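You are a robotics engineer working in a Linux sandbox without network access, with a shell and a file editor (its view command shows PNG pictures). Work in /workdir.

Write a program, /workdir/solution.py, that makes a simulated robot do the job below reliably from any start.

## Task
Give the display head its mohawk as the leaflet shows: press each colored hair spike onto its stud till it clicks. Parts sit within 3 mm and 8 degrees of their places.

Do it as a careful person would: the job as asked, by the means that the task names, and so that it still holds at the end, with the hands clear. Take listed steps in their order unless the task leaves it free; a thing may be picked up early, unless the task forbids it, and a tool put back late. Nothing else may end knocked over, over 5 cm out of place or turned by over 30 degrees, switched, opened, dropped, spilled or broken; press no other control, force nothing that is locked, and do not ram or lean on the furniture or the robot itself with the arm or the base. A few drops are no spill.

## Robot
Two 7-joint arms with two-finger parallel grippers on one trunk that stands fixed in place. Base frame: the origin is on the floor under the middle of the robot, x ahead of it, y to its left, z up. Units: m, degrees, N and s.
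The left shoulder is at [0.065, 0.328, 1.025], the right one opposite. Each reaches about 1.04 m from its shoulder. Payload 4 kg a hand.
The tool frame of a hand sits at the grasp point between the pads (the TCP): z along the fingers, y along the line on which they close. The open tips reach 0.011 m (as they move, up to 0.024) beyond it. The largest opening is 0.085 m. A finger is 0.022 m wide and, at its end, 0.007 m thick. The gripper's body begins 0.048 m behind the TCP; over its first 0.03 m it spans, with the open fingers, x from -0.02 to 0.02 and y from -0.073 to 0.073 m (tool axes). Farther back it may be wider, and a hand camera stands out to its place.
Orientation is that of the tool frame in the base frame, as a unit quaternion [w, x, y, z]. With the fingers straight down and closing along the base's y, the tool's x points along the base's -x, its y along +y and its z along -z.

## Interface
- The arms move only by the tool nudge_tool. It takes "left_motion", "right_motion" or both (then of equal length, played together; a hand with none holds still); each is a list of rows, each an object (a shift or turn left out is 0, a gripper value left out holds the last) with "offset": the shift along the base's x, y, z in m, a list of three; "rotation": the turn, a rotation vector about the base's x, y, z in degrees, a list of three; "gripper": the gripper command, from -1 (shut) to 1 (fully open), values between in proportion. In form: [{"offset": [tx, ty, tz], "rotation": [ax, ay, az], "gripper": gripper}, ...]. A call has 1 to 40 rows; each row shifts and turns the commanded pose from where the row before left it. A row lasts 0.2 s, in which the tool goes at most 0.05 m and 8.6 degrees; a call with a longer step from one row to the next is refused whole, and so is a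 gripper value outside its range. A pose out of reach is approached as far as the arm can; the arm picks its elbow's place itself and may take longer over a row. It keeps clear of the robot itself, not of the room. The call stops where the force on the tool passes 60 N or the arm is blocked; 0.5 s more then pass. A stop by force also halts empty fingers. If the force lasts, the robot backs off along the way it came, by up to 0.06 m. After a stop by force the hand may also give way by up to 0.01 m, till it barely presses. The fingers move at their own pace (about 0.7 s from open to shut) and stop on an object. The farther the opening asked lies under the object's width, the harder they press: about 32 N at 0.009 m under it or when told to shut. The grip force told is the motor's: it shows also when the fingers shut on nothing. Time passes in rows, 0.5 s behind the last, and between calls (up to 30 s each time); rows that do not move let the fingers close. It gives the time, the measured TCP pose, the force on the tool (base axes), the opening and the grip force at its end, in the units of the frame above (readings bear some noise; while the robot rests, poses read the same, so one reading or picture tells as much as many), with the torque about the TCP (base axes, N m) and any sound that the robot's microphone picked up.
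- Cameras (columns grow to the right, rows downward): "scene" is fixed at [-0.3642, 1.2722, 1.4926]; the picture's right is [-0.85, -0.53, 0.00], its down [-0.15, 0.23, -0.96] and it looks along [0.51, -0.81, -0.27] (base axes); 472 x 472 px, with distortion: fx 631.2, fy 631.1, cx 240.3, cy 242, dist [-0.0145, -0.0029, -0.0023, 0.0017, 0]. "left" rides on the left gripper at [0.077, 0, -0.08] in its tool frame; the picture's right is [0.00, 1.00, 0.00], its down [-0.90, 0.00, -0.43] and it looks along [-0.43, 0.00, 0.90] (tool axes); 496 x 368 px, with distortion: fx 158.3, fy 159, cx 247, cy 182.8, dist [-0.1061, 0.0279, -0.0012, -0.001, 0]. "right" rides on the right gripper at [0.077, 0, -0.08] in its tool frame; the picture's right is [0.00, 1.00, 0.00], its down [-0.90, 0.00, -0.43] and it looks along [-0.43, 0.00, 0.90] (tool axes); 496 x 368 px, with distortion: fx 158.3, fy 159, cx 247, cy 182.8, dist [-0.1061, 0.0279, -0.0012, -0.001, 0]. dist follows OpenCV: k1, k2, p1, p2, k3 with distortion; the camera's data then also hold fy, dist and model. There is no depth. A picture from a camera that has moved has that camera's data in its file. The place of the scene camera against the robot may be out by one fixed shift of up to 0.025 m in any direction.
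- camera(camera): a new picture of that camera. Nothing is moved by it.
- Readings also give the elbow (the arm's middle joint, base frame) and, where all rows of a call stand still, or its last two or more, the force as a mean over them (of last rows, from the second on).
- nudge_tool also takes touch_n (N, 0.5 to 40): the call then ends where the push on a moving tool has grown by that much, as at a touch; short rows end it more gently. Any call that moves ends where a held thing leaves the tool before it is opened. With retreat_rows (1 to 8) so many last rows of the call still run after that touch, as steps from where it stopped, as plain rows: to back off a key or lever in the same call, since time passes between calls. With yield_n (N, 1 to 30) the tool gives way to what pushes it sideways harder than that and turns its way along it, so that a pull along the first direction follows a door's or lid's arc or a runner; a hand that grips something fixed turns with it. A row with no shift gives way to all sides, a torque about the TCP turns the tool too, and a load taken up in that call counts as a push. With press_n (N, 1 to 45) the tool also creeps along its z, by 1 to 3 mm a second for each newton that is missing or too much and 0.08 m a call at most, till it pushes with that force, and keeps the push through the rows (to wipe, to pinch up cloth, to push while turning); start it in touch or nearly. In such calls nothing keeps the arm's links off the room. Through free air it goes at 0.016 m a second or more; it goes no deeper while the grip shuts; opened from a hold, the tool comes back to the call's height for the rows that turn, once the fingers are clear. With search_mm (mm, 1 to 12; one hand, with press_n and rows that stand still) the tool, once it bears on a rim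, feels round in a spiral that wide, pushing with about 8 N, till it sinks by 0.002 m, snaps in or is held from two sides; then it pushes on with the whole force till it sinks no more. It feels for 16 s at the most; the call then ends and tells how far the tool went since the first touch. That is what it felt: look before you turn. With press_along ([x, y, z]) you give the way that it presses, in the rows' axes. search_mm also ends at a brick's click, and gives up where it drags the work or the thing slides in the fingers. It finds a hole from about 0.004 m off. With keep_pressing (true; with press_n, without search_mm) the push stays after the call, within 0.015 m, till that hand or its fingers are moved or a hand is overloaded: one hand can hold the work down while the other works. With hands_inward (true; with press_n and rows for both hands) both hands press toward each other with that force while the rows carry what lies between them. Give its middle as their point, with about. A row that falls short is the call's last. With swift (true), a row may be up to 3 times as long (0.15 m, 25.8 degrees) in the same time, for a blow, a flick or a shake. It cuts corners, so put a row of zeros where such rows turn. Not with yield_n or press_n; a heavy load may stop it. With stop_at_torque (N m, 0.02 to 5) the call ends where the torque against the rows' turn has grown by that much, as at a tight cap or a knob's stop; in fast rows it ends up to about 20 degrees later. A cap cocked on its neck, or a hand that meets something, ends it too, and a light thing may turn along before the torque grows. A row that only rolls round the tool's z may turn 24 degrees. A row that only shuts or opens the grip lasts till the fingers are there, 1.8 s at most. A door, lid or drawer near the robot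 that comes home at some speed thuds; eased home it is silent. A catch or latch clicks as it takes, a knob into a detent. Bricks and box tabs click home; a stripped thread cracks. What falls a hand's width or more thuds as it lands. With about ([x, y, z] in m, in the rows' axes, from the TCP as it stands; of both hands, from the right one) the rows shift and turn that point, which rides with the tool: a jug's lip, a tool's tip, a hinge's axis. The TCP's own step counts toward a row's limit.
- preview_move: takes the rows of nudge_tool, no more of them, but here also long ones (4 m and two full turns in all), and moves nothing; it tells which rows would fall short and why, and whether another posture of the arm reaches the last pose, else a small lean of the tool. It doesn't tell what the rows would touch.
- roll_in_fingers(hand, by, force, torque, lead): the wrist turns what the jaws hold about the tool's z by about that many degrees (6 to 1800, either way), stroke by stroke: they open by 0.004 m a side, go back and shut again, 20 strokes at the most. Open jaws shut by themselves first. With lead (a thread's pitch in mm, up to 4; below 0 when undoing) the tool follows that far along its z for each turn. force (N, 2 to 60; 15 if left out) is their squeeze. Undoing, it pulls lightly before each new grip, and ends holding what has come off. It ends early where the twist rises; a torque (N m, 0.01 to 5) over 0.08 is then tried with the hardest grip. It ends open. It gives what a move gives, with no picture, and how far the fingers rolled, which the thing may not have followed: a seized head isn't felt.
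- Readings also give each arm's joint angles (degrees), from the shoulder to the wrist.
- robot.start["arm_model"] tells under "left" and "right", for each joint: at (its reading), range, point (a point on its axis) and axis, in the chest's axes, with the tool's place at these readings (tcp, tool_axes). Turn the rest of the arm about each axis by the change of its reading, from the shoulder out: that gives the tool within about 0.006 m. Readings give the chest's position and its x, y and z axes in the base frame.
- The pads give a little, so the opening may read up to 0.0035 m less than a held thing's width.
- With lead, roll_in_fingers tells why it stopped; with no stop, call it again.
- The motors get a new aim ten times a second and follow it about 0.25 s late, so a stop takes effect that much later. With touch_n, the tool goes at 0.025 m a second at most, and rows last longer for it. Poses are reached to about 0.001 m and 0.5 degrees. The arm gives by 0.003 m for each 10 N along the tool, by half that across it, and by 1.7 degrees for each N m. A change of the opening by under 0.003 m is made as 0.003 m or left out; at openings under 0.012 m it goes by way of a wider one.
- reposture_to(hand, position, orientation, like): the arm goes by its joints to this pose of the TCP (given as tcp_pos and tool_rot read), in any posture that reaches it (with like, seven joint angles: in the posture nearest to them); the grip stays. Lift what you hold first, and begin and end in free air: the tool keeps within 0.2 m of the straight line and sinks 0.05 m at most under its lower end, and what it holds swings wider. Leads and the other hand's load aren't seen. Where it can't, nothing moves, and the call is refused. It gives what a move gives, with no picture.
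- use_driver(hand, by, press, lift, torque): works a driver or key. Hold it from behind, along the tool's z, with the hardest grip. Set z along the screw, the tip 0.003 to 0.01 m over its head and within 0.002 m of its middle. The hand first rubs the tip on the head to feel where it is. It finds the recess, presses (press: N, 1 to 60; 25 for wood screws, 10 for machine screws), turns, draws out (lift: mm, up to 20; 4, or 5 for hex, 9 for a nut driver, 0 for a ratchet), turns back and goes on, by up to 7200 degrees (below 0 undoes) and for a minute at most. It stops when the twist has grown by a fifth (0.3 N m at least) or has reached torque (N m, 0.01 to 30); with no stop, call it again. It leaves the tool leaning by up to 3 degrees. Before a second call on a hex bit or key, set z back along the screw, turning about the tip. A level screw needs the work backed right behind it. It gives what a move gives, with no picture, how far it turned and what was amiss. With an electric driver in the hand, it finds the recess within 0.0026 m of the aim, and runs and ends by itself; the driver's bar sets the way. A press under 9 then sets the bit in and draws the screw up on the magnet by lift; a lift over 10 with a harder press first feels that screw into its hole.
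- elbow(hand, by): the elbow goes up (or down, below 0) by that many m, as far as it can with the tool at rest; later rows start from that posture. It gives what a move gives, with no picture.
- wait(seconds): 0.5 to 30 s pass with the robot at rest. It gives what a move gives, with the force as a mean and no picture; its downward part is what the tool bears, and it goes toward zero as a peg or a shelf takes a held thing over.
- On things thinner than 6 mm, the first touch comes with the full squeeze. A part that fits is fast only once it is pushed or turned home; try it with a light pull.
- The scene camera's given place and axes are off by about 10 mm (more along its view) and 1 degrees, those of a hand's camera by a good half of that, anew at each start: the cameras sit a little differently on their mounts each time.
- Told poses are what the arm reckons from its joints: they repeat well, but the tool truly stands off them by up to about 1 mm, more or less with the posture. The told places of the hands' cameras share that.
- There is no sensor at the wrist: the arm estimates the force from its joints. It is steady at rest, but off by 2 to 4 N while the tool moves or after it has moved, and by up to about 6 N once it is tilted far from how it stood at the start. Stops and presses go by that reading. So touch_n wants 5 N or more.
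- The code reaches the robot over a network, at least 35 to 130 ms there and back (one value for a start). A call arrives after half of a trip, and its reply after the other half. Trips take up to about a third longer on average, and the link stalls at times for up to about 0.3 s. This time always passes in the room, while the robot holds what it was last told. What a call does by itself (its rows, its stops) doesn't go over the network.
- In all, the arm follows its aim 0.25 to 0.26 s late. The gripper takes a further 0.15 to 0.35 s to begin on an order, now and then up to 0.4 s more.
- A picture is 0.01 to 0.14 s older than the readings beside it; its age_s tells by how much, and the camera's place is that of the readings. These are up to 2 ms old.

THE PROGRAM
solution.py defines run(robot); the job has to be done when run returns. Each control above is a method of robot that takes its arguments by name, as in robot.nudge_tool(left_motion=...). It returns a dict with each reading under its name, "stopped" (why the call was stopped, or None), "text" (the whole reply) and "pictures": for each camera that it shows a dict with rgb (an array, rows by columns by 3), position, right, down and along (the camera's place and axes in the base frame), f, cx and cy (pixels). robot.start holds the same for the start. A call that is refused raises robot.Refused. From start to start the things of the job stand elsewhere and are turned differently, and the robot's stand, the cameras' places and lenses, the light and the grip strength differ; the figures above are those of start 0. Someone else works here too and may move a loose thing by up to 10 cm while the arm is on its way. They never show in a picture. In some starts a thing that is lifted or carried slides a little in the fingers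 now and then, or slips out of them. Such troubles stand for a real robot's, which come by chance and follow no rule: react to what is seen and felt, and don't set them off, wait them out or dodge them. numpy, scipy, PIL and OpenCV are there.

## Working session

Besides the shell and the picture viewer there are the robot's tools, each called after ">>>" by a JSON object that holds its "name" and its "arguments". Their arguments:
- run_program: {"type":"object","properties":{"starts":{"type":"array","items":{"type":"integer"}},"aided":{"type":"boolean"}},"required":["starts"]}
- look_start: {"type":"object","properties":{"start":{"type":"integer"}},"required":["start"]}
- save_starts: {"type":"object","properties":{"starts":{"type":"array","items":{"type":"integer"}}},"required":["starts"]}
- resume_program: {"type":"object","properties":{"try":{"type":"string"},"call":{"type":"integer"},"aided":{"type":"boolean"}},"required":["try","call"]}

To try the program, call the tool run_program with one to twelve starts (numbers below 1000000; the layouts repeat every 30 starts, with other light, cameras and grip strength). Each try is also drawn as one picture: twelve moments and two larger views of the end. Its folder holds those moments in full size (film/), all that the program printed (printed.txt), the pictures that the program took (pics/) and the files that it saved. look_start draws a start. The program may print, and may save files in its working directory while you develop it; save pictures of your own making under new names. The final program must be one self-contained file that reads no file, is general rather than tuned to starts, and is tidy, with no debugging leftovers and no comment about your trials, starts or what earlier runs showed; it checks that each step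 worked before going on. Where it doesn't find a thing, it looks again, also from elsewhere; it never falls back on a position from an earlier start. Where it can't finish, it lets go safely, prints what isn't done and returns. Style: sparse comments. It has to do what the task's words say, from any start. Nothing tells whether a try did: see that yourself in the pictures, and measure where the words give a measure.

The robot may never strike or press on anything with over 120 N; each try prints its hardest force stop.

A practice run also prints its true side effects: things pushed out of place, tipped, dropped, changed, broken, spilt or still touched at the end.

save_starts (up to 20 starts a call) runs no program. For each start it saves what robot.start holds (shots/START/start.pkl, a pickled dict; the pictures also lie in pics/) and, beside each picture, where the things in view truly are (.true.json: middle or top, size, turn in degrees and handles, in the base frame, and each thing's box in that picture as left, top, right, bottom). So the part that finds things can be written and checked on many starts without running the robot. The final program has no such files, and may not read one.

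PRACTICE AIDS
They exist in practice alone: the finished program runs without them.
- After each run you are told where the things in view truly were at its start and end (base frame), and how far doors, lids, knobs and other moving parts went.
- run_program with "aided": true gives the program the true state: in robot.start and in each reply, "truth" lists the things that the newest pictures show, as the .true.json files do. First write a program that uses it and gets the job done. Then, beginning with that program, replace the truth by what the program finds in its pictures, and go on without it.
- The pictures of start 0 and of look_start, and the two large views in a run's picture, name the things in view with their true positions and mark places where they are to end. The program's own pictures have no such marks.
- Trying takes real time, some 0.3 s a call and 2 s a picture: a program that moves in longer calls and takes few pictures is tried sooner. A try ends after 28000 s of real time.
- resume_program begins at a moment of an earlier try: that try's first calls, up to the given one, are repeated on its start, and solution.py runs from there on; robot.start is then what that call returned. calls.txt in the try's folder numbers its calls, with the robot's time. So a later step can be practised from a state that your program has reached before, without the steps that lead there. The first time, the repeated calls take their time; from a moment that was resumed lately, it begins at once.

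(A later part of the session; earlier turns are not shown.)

View /workdir/tmp/a.png

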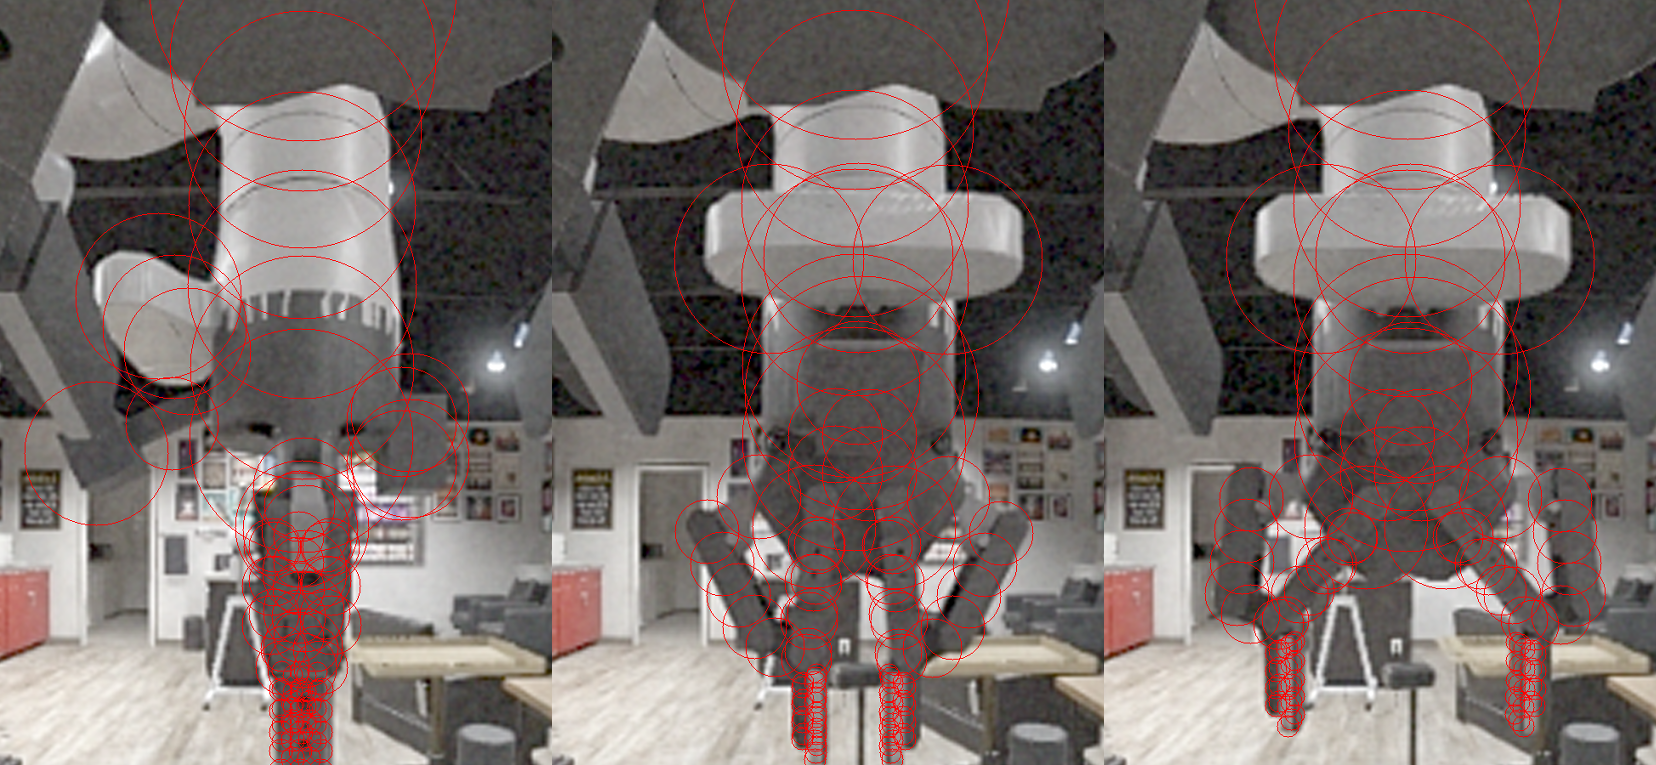

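```bash
cd /workdir && ls -la . parts runs && cat parts/0_top.py parts/1_arm.py parts/2_world.py
```

```text
.:
total 88
drwxr-xr-x  8 agent agent 4096 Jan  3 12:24 .
drwxr-xr-x 22 root  root  4096 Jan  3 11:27 ..
-rw-r--r--  1 agent agent 2624 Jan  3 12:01 ba.py
-rw-r--r--  1 agent agent 1386 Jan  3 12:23 fithead.py
-rw-r--r--  1 agent agent 1106 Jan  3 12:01 geo.py
-rw-r--r--  1 agent agent  784 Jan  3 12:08 h2.py
-rw-r--r--  1 agent agent 2054 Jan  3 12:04 harness.py
-rw-r--r--  1 agent agent 1302 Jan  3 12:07 iktest.py
-rw-r--r--  1 agent agent 1210 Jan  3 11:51 kin.py
-rw-r--r--  1 agent agent  166 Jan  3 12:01 lg.py
-rw-r--r--  1 agent agent  535 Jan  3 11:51 mont.py
-rw-r--r--  1 agent agent 3402 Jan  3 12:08 p_arm.py
drwxr-xr-x  2 agent agent 4096 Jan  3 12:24 parts
drwxr-xr-x  2 agent agent 4096 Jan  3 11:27 pics
-rw-r--r--  1 agent agent 1014 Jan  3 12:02 rect.py
drwxr-xr-x 11 agent agent 4096 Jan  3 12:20 runs
drwxr-xr-x 35 agent agent 4096 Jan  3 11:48 shots
-rw-r--r--  1 agent agent 7126 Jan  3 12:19 solution.py
drwxr-xr-x  3 agent agent 4096 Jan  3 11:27 start0
-rw-r--r--  1 agent agent  848 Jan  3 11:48 tab.py
drwxr-xr-x  2 agent agent 4096 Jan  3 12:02 tmp

parts:
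total 24
drwxr-xr-x 2 agent agent 4096 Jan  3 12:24 .
drwxr-xr-x 8 agent agent 4096 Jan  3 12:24 ..
-rw-r--r-- 1 agent agent 1715 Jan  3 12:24 0_top.py
-rw-r--r-- 1 agent agent 3450 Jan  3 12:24 1_arm.py
-rw-r--r-- 1 agent agent 5096 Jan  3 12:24 2_world.py

runs:
total 44
drwxr-xr-x 11 agent agent 4096 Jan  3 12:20 .
drwxr-xr-x  8 agent agent 4096 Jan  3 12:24 ..
drwxr-xr-x  3 agent agent 4096 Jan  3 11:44 002_start1
drwxr-xr-x  4 agent agent 4096 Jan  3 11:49 004_start12
drwxr-xr-x  4 agent agent 4096 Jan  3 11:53 005_start12
drwxr-xr-x  4 agent agent 4096 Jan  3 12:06 006_start12
drwxr-xr-x  4 agent agent 4096 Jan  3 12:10 007_start12
drwxr-xr-x  4 agent agent 4096 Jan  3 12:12 008_start12
drwxr-xr-x  4 agent agent 4096 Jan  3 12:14 009_start12
drwxr-xr-x  4 agent agent 4096 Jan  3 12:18 010_start12
drwxr-xr-x  4 agent agent 4096 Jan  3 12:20 011_start12
"""Press the seven hair spikes onto the display head's studs, in the steps of the leaflet."""
import itertools

import cv2
import numpy as np
from scipy import ndimage, optimize
from scipy.sparse import csgraph
from scipy.spatial.transform import Rotation as Rot

UP = np.array([0.0, 0.0, 1.0])
SIDE = {"left": 1, "right": -1}

# The leaflet: the colours from brow to nape, and its two steps with spikes.
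COLOURS = ("purple", "green", "red", "yellow", "blue", "pink", "orange")
STEPS = (COLOURS[:3], COLOURS[3:])
LENGTH = dict(zip(COLOURS, (0.070, 0.082, 0.092, 0.096, 0.092, 0.082, 0.070)))
COLLAR = 0.010

# The head's frame: origin under its middle, x away from the colour key, y to the brow.
TABLE = 0.74
PLINTH = np.array([0.075, 0.100, 0.016])
SKULL = np.array([0.076, 0.095, 0.095])
SKULL_Z = 0.1225
SEAT_RADIUS = 0.100
STUD_PITCH = np.radians(16)


def unit(v):
    v = np.asarray(v, float)
    return v / np.maximum(np.linalg.norm(v, axis=-1, keepdims=True), 1e-12)


def norm(v):
    return np.linalg.norm(v, axis=-1)


def spike_radius(colour, height):
    part = (np.asarray(height) - COLLAR) / (LENGTH[colour] - COLLAR)
    return np.interp(part, [0, 0.12, 0.25, 0.37, 0.49, 0.61, 0.73, 0.85, 1],
                     [0.0116, 0.0117, 0.0114, 0.0108, 0.0099, 0.0085, 0.0066, 0.0044, 0.0015])


def tool_frame(axis, back, lean, camera_up=True):
    """The tool leaning from axis towards back by lean degrees, closing across both."""
    back = unit(back - axis * np.sum(back * axis, -1, keepdims=True))
    c, s = np.cos(np.radians(lean)), np.sin(np.radians(lean))
    z = -(c * axis + s * back)
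    x = (s * axis - c * back) * (1 if camera_up else -1)
    return np.stack([x, np.cross(z, x), z], -1)


def turn(axis, angle):
    cross = np.cross(np.eye(3), axis)
    angle = np.asarray(angle)[..., None, None]
    return np.eye(3) + np.sin(angle) * cross + (1 - np.cos(angle)) * (cross @ cross)


def zyz(R, sign):
    return np.stack([np.arctan2(sign * R[:, 1, 2], sign * R[:, 0, 2]),
                     sign * np.arccos(np.clip(R[:, 2, 2], -1, 1)),
                     np.arctan2(sign * R[:, 2, 1], -sign * R[:, 2, 0])], 1)


class Arm:
    """Kinematics of one arm, for many postures at once."""

    def __init__(self, start, hand):
        model = start["arm_model"][hand]
        chest, origin = np.array(start["chest axes"]).T, np.array(start["chest position"])
        self.limits = np.radians(model["range"])
        self.points = np.array(model["point"]) @ chest.T + origin
        self.axes = unit(np.array(model["axis"]) @ chest.T)
        self.tcp = chest @ model["tcp"] + origin
        self.rot = Rot.from_matrix(chest @ np.array(model["tool_axes"]).T).as_matrix()
        upright = self.forward(-np.radians(model["at"])[None])
        self.tcp, self.rot, self.points, self.axes = (a[0] for a in upright)
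        z = self.points[:, 2]
        self.shoulder = np.r_[self.points[0, :2], z[1]]
        self.upper, self.fore, self.hand = z[3] - z[1], z[5] - z[3], self.tcp[2] - z[5]
        self.signs = np.sign(self.axes.sum(1))

    def forward(self, q):
        R, t = np.tile(np.eye(3), (len(q), 1, 1)), np.zeros((len(q), 3))
        points, axes = [], []
        for point, axis, angle in zip(self.points, self.axes, q.T):
            points.append(R @ point + t)
            axes.append(R @ axis)
            R = R @ turn(axis, angle)
            t = points[-1] - R @ point
        return R @ self.tcp + t, R @ self.rot, np.stack(points, 1), np.stack(axes, 1)

    def track(self, q, p, R, steps=3):
        """The postures next to q that reach the poses, and how far they miss."""
        for step in range(steps + 1):
            p0, R0, points, axes = self.forward(q)
            miss = np.c_[p - p0, Rot.from_matrix(R @ R0.transpose(0, 2, 1)).as_rotvec()]
            if step < steps:
                J = np.concatenate([np.cross(axes, p0[:, None] - points), axes], 2)
                gain = np.linalg.solve(J.transpose(0, 2, 1) @ J + 1e-5 * np.eye(6), miss[..., None])
                q = q + np.clip((J @ gain)[..., 0], -0.3, 0.3)
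        return q, norm(miss)

    def inverse(self, p, R, swivel, wrist):
        """Postures with the elbow swung from straight up by swivel and the wrist bent to one side."""
        line = p - self.hand * R[:, :, 2] - self.shoulder
        d = norm(line)
        n = unit(line)
        above = unit(UP - n * n[:, 2:])
        out = np.cos(swivel)[:, None] * above + np.sin(swivel)[:, None] * np.cross(n, above)
        cos = np.clip((d * d + self.upper ** 2 - self.fore ** 2) / (2 * d * self.upper), -1, 1)
        upper = cos[:, None] * n + np.sqrt(1 - cos * cos)[:, None] * out
        hinge = np.cross(out, n)
        bend = np.arccos(np.clip((d * d - self.upper ** 2 - self.fore ** 2) / (2 * self.upper * self.fore), -1, 1))
        frame = np.stack([np.cross(hinge, upper), hinge, upper], 2)
        rest = (frame @ turn([0, 1, 0], bend)).transpose(0, 2, 1) @ R @ self.rot.T
        q = np.c_[zyz(frame, 1), bend, zyz(rest, wrist)] * self.signs
        return self.track(q, p, R)

    def margin(self, q):
        return np.minimum(q - self.limits[:, 0], self.limits[:, 1] - q).min(1)


def hand_balls(opening):
    """The gripper, its camera and the wrist as balls (x, y, z, radius) in the tool frame."""
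    y = 500 * opening
    tip = np.sqrt(57.5 ** 2 - (y - 5.5) ** 2) - 33
    half = [(x, y + 3.5, tip - z, 4.5) for x in (-7.5, 0, 7.5) for z in (3.5, 11, 18, 26, 34)]
    half += [(x, y + 9, tip - z, 4.5) for x in (-3, 3) for z in (10, 17, 24, 31)]
    half += [(-7, y + 7, tip - 43, 10), (7, y + 7, tip - 43, 10), (0, y + 20, tip - 46, 12)]
    for t in (0.25, 0.5, 0.75):
        half += [(x, y + 7 + t * (6 - y), tip - 44 - t * (33 + tip), 11) for x in (-11, 11)]
    for t in (0.1, 0.4, 0.7, 1):
        half.append((0, y + 26 + t * (32 - 0.9 * y), tip - 50 - 42 * t, 13))
    half += [(0, 16, -70, 25), (0, 38, -82, 17), (-42, 8, -97, 23), (-42, 8, -115, 23), (52, 28, -152, 29)]
    middle = [(0, 0, z, r) for z, r in ((-105, 45), (-135, 45), (-170, 46), (-205, 46), (-240, 48),
                                        (-275, 54), (-310, 62))]
    middle += [(83, 0, -100, 29), (52, 0, -112, 19), (52, 0, -152, 29)]
    return np.array(half + [(x, -y, z, r) for x, y, z, r in half] + middle) / 1000


def spike_balls(colour, foot, axis):
    heights = np.linspace(0.008, LENGTH[colour] - 0.002, 9)
    return np.c_[foot + heights[:, None] * axis, spike_radius(colour, heights) + 0.001]


def carry(balls, p, R):
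    return p[:, None] + balls[:, :3] @ R.transpose(0, 2, 1)


def link_balls(points):
    """Forearm and upper arm, from the joints' points."""
    t = np.array([0.25, 0.5, 0.75, 1.0])[:, None]
    wrist, elbow, shoulder = points[:, 5:6], points[:, 3:4], points[:, 1:2]
    return np.concatenate([wrist + t * (elbow - wrist), elbow + t[:3] * (shoulder - elbow)], 1), np.full(7, 0.06)


def box_distance(X, middle, half):
    d = np.abs(X - middle) - half
    return norm(np.maximum(d, 0)) + np.minimum(d.max(-1), 0)


def spike_distance(X, colour, foot, axis):
    height = (X - foot) @ axis
    inside = np.clip(height, 0, LENGTH[colour])
    aside = norm(X - foot - height[..., None] * axis) - spike_radius(colour, inside)
    return np.where(height == inside, aside, np.hypot(np.maximum(aside, 0), height - inside))


def trunk_distance(X):
    mirrored = np.stack([X[..., 0], np.abs(X[..., 1]), X[..., 2]], -1)
    return np.min([box_distance(X, [-0.07, 0, 1.1], [0.04, 0.04, 0.5]),
                   box_distance(X, [-0.02, 0, 1.51], [0.08, 0.12, 0.08]),
                   box_distance(X, [0.05, 0, 0.70], [0.14, 0.49, 0.06]),
                   box_distance(mirrored, [0.06, 0.33, 0.85], [0.03, 0.03, 0.12]) - 0.03], 0)


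class Head:
    def __init__(self, pose):
        self.pose = np.array(pose, float)
        self.origin, self.rot = self.pose[:3], turn(UP, self.pose[3])

    def place(self, X):
        return self.origin + np.asarray(X) @ self.rot.T

    def local(self, X):
        return (X - self.origin) @ self.rot

    def seat(self, colour):
        angle = (3 - COLOURS.index(colour)) * STUD_PITCH
        axis = self.rot @ [0, np.sin(angle), np.cos(angle)]
        return self.origin + SKULL_Z * UP + SEAT_RADIUS * axis, axis

    def distance(self, X):
        X = self.local(X)
        size = SKULL + 0.004
        d = X - SKULL_Z * UP
        r = np.maximum(norm(d / size), 1e-6)
        skull = r * (r - 1) / np.maximum(norm(d / size ** 2), 1e-6)
        return np.minimum(skull, box_distance(X, PLINTH[2] / 2 * UP, PLINTH * [1, 1, 0.5]))


class Clutter:
    """Distance to whatever else stands on the table, from a map of heights."""
    CORNER, CELL, SHAPE = np.array([0.2, -0.9, TABLE]), 0.01, (110, 180, 60)

    def __init__(self, heights):
        self.heights = heights
        filled = np.arange(self.SHAPE[2]) * self.CELL < heights[..., None]
        filled[-1, :, 0] = True
        self.field = (ndimage.distance_transform_edt(~filled) - ndimage.distance_transform_edt(filled)) * self.CELL

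    @classmethod
    def cells(cls):
        return cls.CORNER + np.stack([*np.indices(cls.SHAPE[:2]), np.zeros(cls.SHAPE[:2])], -1) * cls.CELL

    def distance(self, X):
        index = np.moveaxis((X - self.CORNER) / self.CELL, -1, 0)
        return ndimage.map_coordinates(self.field, index, order=1, mode="nearest") - self.CELL / 2


class World:
    """What is known of the table. Until the head is found, all over it is taken as filled."""

    def __init__(self):
        self.head = None
        self.loose = {}
        self.placed = set()
        self.clutter = Clutter(np.where(Clutter.cells()[..., 0] > 0.4, 0.27, 0))

    @property
    def table(self):
        return self.head.origin[2] if self.head else TABLE

    def spikes(self):
        return {**self.loose, **{colour: self.head.seat(colour) for colour in self.placed}}

    def fixed_distance(self, X):
        d = np.minimum(X[..., 2] - self.table, self.clutter.distance(X))
        return np.minimum(d, self.head.distance(X)) if self.head else d

    def distance(self, X):
        return np.min([self.fixed_distance(X)] + [spike_distance(X, colour, *pose)
                                                  for colour, pose in self.spikes().items()], 0)
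```

```bash
cd /workdir && cat harness.py h2.py p_arm.py geo.py ba.py lg.py rect.py fithead.py mont.py
```

```text
import pickle
import numpy as np
from scipy.spatial.transform import Rotation as Rot
np.set_printoptions(precision=2,suppress=True,linewidth=200)
def quat(q): return Rot.from_quat([q[1],q[2],q[3],q[0]])
DOWN=Rot.from_matrix(np.diag([-1.,1,-1]))
def unit(v): v=np.array(v,float); return v/np.linalg.norm(v)
def grasp(axis,back,phi,flip):
    axis=unit(axis); back=unit(np.array(back)-axis*np.dot(back,axis)); f=np.radians(phi)
    z=-(np.cos(f)*axis+np.sin(f)*back); x=(np.sin(f)*axis-np.cos(f)*back)*(1 if flip else -1)
    return Rot.from_matrix(np.c_[x,np.cross(z,x),z])
def gcmd(w): return float(np.clip(w/0.085*2-1,-1,1))
class Bot:
    def __init__(s,robot):
        s.r=robot; s.st=robot.start; s.log=[]; s.rec=[]
    def pose(s,h): return np.array(s.st[h+'_tcp_pos']),quat(s.st[h+'_tool_rot'])
    def extra(s):
        return [l for l in s.st['text'].split('\n') if not l.startswith(('left_','right_','chest','time','left joints','right joints'))]
    def rows(s,h,rows,**kw):
        s.st=s.r.nudge_tool(**{h+'_motion':rows},**kw); return s.st
    def move(s,h,p,R,grip=None,step=0.04,tag='',tail=0,**kw):
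        p0,R0=s.pose(h)
        d=np.array(p)-p0; rv=np.degrees((R*R0.inv()).as_rotvec())
        n=int(max(1,np.ceil(np.linalg.norm(d)/step),np.ceil(np.linalg.norm(rv)/8)))
        rows=[dict(offset=(d/n).tolist(),rotation=(rv/n).tolist()) for i in range(n)]+[{} for _ in range(tail)]
        if grip is not None:
            for r in rows: r['gripper']=grip
        s.rows(h,rows,**kw); s.say(h,p,R,tag); return s.st
    def say(s,h,p,R,tag=''):
        p1,R1=s.pose(h)
        print(tag,h,'t',s.st['time'],'err',(p1-p)*1000,np.degrees((R1*R.inv()).as_rotvec()),'F',s.st[h+'_ft_force'],'w',s.st[h+'_grip_width'],s.st[h+'_gripper_force'],s.st['stopped'],s.st[h+'_joint angles'],s.extra())
    def snap(s,c):
        r=s.r.camera(camera=c); s.log.append((c,r)); s.rec.append({k:v for k,v in s.st.items() if k not in('pictures',)}); return r
    def save(s): pickle.dump(s.log,open('log.pkl','wb')); pickle.dump(s.rec,open('rec.pkl','wb'))
UP=np.array([0,0,1.])
def unit(v): v=np.asarray(v,float); return v/np.maximum(np.linalg.norm(v,axis=-1,keepdims=True),1e-12)
def bestq(A,p,R,near=None):
    sw=np.radians(np.tile(np.arange(-60,61,10),2));wr=np.repeat([1,-1],13)
    q,m=A.inverse(np.tile(p,(26,1)),np.tile(R.as_matrix(),(26,1,1)),sw,wr)
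    c=abs(sw)*0.3-np.minimum(A.margin(q),0.4)+10*(m>1e-3)+10*(A.margin(q)<0.05)-np.minimum(abs(q[:,5]),0.4)
    if near is not None: c+=0.1*abs(q-near).sum(1)
    i=c.argmin(); return q[i],c[i]
def repost(b,A,h,p,R):
    q,c=bestq(A,p,R,np.radians(b.st[h+'_joint angles']))
    x=R.as_quat(); print('  want',np.degrees(q).round(1),c)
    b.st=b.r.reposture_to(hand=h,position=list(map(float,p)),orientation=[x[3],x[0],x[1],x[2]],like=np.degrees(q).tolist()); b.say(h,p,R,'repost')
def turn(axis, angle):
    return Rot.from_rotvec(np.asarray(angle)[..., None] * np.asarray(axis)).as_matrix()


def zyz(R, sign):
    return np.stack([np.arctan2(sign * R[:, 1, 2], sign * R[:, 0, 2]),
                     sign * np.arccos(np.clip(R[:, 2, 2], -1, 1)),
                     np.arctan2(sign * R[:, 2, 1], -sign * R[:, 2, 0])], 1)


class Arm:
    """Kinematics of one arm, for many postures at once."""

    def __init__(self, start, hand):
        model = start["arm_model"][hand]
        chest, origin = np.array(start["chest axes"]).T, np.array(start["chest position"])
        self.limits = np.radians(model["range"])
        self.points = np.array(model["point"]) @ chest.T + origin
        self.axes = unit(np.array(model["axis"]) @ chest.T)
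        self.tcp = chest @ model["tcp"] + origin
        self.rot = Rot.from_matrix(chest @ np.array(model["tool_axes"]).T).as_matrix()
        upright = self.forward(-np.radians(model["at"])[None])
        self.tcp, self.rot, self.points, self.axes = (a[0] for a in upright)
        z = self.points[:, 2]
        self.shoulder = np.r_[self.points[0, :2], z[1]]
        self.upper, self.fore, self.hand = z[3] - z[1], z[5] - z[3], self.tcp[2] - z[5]
        self.signs = np.sign(self.axes.sum(1))

    def forward(self, q):
        R, t = np.tile(np.eye(3), (len(q), 1, 1)), np.zeros((len(q), 3))
        points, axes = [], []
        for point, axis, angle in zip(self.points, self.axes, q.T):
            points.append(R @ point + t)
            axes.append(R @ axis)
            R = R @ turn(axis, angle)
            t = points[-1] - R @ point
        return R @ self.tcp + t, R @ self.rot, np.stack(points, 1), np.stack(axes, 1)

    def track(self, q, p, R, steps=3):
        """The postures next to q that reach the poses, and how far they miss."""
        for step in range(steps + 1):
            p0, R0, points, axes = self.forward(q)
            miss = np.c_[p - p0, Rot.from_matrix(R @ R0.transpose(0, 2, 1)).as_rotvec()]
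            if step < steps:
                J = np.concatenate([np.cross(axes, p0[:, None] - points), axes], 2)
                gain = np.linalg.solve(J.transpose(0, 2, 1) @ J + 1e-5 * np.eye(6), miss[..., None])
                q = q + np.clip((J @ gain)[..., 0], -0.3, 0.3)
        return q, np.linalg.norm(miss, axis=1)

    def inverse(self, p, R, swivel, wrist):
        """Postures with the elbow swung from straight up by swivel and the wrist bent to one side."""
        line = p - self.hand * R[:, :, 2] - self.shoulder
        d = np.linalg.norm(line, axis=1)
        n = unit(line)
        above = unit(UP - n * n[:, 2:])
        out = np.cos(swivel)[:, None] * above + np.sin(swivel)[:, None] * np.cross(n, above)
        cos = np.clip((d * d + self.upper ** 2 - self.fore ** 2) / (2 * d * self.upper), -1, 1)
        upper = cos[:, None] * n + np.sqrt(1 - cos * cos)[:, None] * out
        hinge = np.cross(out, n)
        bend = np.arccos(np.clip((d * d - self.upper ** 2 - self.fore ** 2) / (2 * self.upper * self.fore), -1, 1))
        frame = np.stack([np.cross(hinge, upper), hinge, upper], 2)
        rest = (frame @ turn([0, 1, 0], bend)).transpose(0, 2, 1) @ R @ self.rot.T
        q = np.c_[zyz(frame, 1), bend, zyz(rest, wrist)] * self.signs
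        return self.track(q, p, R)

    def margin(self, q):
        return np.minimum(q - self.limits[:, 0], self.limits[:, 1] - q).min(1)
import numpy as np,cv2,pickle
from scipy.spatial.transform import Rotation as Rot
np.set_printoptions(precision=4,suppress=True,linewidth=160)
def quat(q): return Rot.from_quat([q[1],q[2],q[3],q[0]]).as_matrix()
def campose(p,mount=None):
    R=np.array([p['right'],p['down'],p['along']]).T
    u,_,v=np.linalg.svd(R);R=u@v
    t=np.array(p['position'])
    if mount is not None:
        t=t+R@mount[:3]; R=R@cv2.Rodrigues(np.array(mount[3:6],float))[0]
    return R,t
def K(p): return np.array([[p['f'],0,p['cx']],[0,p['fy'],p['cy']],[0,0,1]])
def projc(p,X):
    x=X[...,0]/X[...,2];y=X[...,1]/X[...,2];k1,k2,p1,p2,k3=p['dist'];r=x*x+y*y
    g=1+k1*r+k2*r*r+k3*r**3
    return np.stack([p['f']*(x*g+2*p1*x*y+p2*(r+2*x*x))+p['cx'],p['fy']*(y*g+p1*(r+2*y*y)+2*p2*x*y)+p['cy']],-1)
def proj(p,X,mount=None):
    R,t=campose(p,mount); return projc(p,(np.asarray(X)-t)@R)
def undist(p,uv):
    uv=np.asarray(uv,float).reshape(-1,1,2)
    n=cv2.undistortPointsIter(uv,K(p),np.array(p['dist'],float),None,None,(3,60,1e-9)).reshape(-1,2)
    d=np.c_[n,np.ones(len(n))]; return d/np.linalg.norm(d,axis=1)[:,None]
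from geo import *
from lg import load
from scipy.optimize import least_squares
import sys,time
def feats(p,up=2):
    g=cv2.cvtColor(p['rgb'],cv2.COLOR_RGB2GRAY)
    s=cv2.SIFT_create(contrastThreshold=0.025,enable_precise_upscale=True)
    k,d=s.detectAndCompute(g,None)
    uv=np.array([x.pt for x in k]);sz=np.array([x.size for x in k])
    d=np.sqrt(d/d.sum(1,keepdims=True))
    ok=(sz<12)
    return uv[ok],d[ok]
def pairs(P):
    F=[feats(p) for p in P];out=[]
    D=[undist(p,f[0]) for p,f in zip(P,F)]
    for i in range(len(P)):
        for j in range(i):
            Ri,ti=campose(P[i]);Rj,tj=campose(P[j])
            if np.linalg.norm(ti-tj)<0.02: continue
            S=F[i][1]@F[j][1].T
            b=S.argmax(1);srt=np.sort(S,1)
            ok=(np.sqrt(2-2*srt[:,-1].clip(0,1))<0.75*np.sqrt(2-2*srt[:,-2].clip(0,1)))&(S.argmax(0)[b]==np.arange(len(b)))
            a=np.nonzero(ok)[0];b=b[ok]
            ok=np.linalg.norm(F[i][0][a]-F[j][0][b],axis=1)>2
            a=a[ok];b=b[ok]
            out+=[(i,j,*D[i][x],*D[j][y]) for x,y in zip(a,b)]
    return np.array(out)
def epi(P,M,mount,dv=None):
    C=[campose(p,mount) for p in P]
    R=np.array([c[0] for c in C]);t=np.array([c[1] for c in C])
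    if dv is not None:
        R=Rot.from_rotvec(dv[:,3:]).as_matrix()@R;t=t+dv[:,:3]
    i=M[:,0].astype(int);j=M[:,1].astype(int)
    a=np.einsum('nij,nj->ni',R[i],M[:,2:5]);b=np.einsum('nij,nj->ni',R[j],M[:,5:8]);B=t[j]-t[i]
    na=np.cross(B,a);nb=np.cross(B,b)
    e=(na*b).sum(1)/np.sqrt((na**2).sum(1)+(nb**2).sum(1))
    c=(a*b).sum(1);d=((B*a).sum(1)-c*(B*b).sum(1))/(1-c*c+1e-12)
    return e*158,d
if __name__=='__main__':
    P=load(sys.argv[1]);t0=time.time();M=pairs(P);print(len(M),time.time()-t0)
    e,d=epi(P,M,np.zeros(6));M=M[abs(e)<8];print(len(M))
    r=least_squares(lambda m:epi(P,M,m)[0],np.zeros(6),loss='cauchy',f_scale=0.5,x_scale=0.005)
    e,d=epi(P,M,r.x);print(r.x[:3]*1000,np.degrees(r.x[3:]),np.median(abs(e)))
    for lo,hi in((0,.2),(.2,.5),(.5,1.2),(1.2,2.5),(2.5,100)):
        k=(d>lo)&(d<hi);print(lo,hi,k.sum(),np.median(abs(e[k])))
    M=M[abs(e)<2];n=len(P)
    def f(x):
        dv=x[6:].reshape(n,6)
        e=epi(P,M,x[:6],dv)[0]/0.3
        return np.r_[np.sign(e)*np.sqrt(np.log1p(e*e)),(dv/[.0003,.0003,.0003,.001,.001,.001]).ravel()*3]
    r=least_squares(f,np.r_[r.x,np.zeros(6*n)],x_scale=0.001,max_nfev=30)
    dv=r.x[6:].reshape(n,6)
    e,d=epi(P,M,r.x[:6],dv);print(r.x[:3]*1000,np.degrees(r.x[3:6]),np.median(abs(e)))
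    print(np.c_[dv[:,:3]*1000,np.degrees(dv[:,3:])].round(2))
    pickle.dump((r.x[:6],dv),open(f'tmp/mount_{sys.argv[1]}.pkl','wb'))
import pickle,cv2,numpy as np,sys
from mont import mont
def load(run):
    L=pickle.load(open(f'runs/{run}/log.pkl','rb'))
    return [r['pictures'][c] for c,r in L]
from geo import *
from lg import load,mont
def plane(p,mount,O,U,V,us,vs,gain=1.0):
    X=O+us[None,:,None]*U+vs[:,None,None]*V
    uv=proj(p,X,mount).astype(np.float32)
    im=cv2.remap(p['rgb'],uv[...,0],uv[...,1],cv2.INTER_CUBIC)
    return np.ascontiguousarray((255*(im/255.)**gain).astype(np.uint8)[:,:,::-1])
def grid(im,us,vs,step=0.01,col=(0,255,255)):
    o=im.copy()
    for u in np.arange(np.ceil(us.min()/step),us.max()/step):
        x=int(round(np.interp(u*step,np.sort(us),np.argsort(us))));cv2.line(o,(x,0),(x,im.shape[0]),col,1);cv2.putText(im,str(int(round(u*step*1000))),(x+1,10),0,0.35,col);cv2.putText(o,str(int(round(u*step*1000))),(x+1,10),0,0.35,col)
    for v in np.arange(np.ceil(vs.min()/step),vs.max()/step):
        y=int(round(np.interp(v*step,np.sort(vs),np.argsort(vs))));cv2.line(o,(0,y),(im.shape[1],y),col,1);cv2.putText(im,str(int(round(v*step*1000))),(0,y-1),0,0.35,col);cv2.putText(o,str(int(round(v*step*1000))),(0,y-1),0,0.35,col)
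    return cv2.addWeighted(o,0.3,im,0.7,0)
from rect import *
from scipy.optimize import least_squares
from scipy.ndimage import map_coordinates
P=load('005_start12')+load('004_start12');m,dv=pickle.load(open('tmp/mount_005_start12.pkl','rb'))
def outline(c,H,ax,eye,n=120):
    M=H*ax; e=np.linalg.solve(M,eye-c); d=np.linalg.norm(e); e/=d
    u=np.cross(e,[0.01,1,0.02]);u/=np.linalg.norm(u);v=np.cross(e,u);t=np.linspace(0,2*np.pi,n,endpoint=False)[:,None]
    L=e/d+np.sqrt(1-1/d**2)*(u*np.cos(t)+v*np.sin(t))
    return c+L@M.T,L*ax
if __name__=='__main__':
    H=Rot.from_euler('z',1,degrees=True).as_matrix();c=np.array([0.653,-0.022,0.8625])
    ims=[]
    for i in (0,1,4,6,7,13,16,19,20):
        p=P[i];R,t=campose(p,m)
        X,L=outline(c,H,np.array([.076,.095,.095]),t)
        uv=proj(p,X,m);s=3
        im=cv2.resize((255*(p['rgb'][:,:,::-1]/255.)**.7).astype(np.uint8),None,fx=s,fy=s,interpolation=cv2.INTER_CUBIC)
        for a in uv: cv2.circle(im,tuple(np.round((a+.5)*s-.5).astype(int)),1,(0,0,255),-1)
        B=np.array([[x*.075,y*.1,z] for x in(-1,1) for y in (-1,1) for z in (0,.016)])@H.T+[.653,-.022,.74]
        for a in proj(p,B,m): cv2.circle(im,tuple(np.round((a+.5)*s-.5).astype(int)),2,(0,255,0),-1)
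        cx,cy=((uv.mean(0))*s).astype(int);cx=np.clip(cx,300,im.shape[1]-300);cy=np.clip(cy,300,im.shape[0]-300)
        ims.append(im[cy-300:cy+300,cx-300:cx+300])
    mont(ims,'tmp/a.png',3,1)
import sys,cv2,numpy as np
def mont(ims,out,cols=2,scale=1.5):
    ims=[cv2.resize(i,None,fx=scale,fy=scale,interpolation=cv2.INTER_CUBIC) for i in ims]
    h=max(i.shape[0] for i in ims);w=max(i.shape[1] for i in ims)
    rows=(len(ims)+cols-1)//cols
    o=np.zeros((rows*h,cols*w,3),np.uint8)
    for k,i in enumerate(ims): o[k//cols*h:k//cols*h+i.shape[0],k%cols*w:k%cols*w+i.shape[1]]=i
    cv2.imwrite(out,o)
if __name__=='__main__':
    mont([cv2.imread(f) for f in sys.argv[4:]],sys.argv[1],int(sys.argv[2]),float(sys.argv[3]))
```

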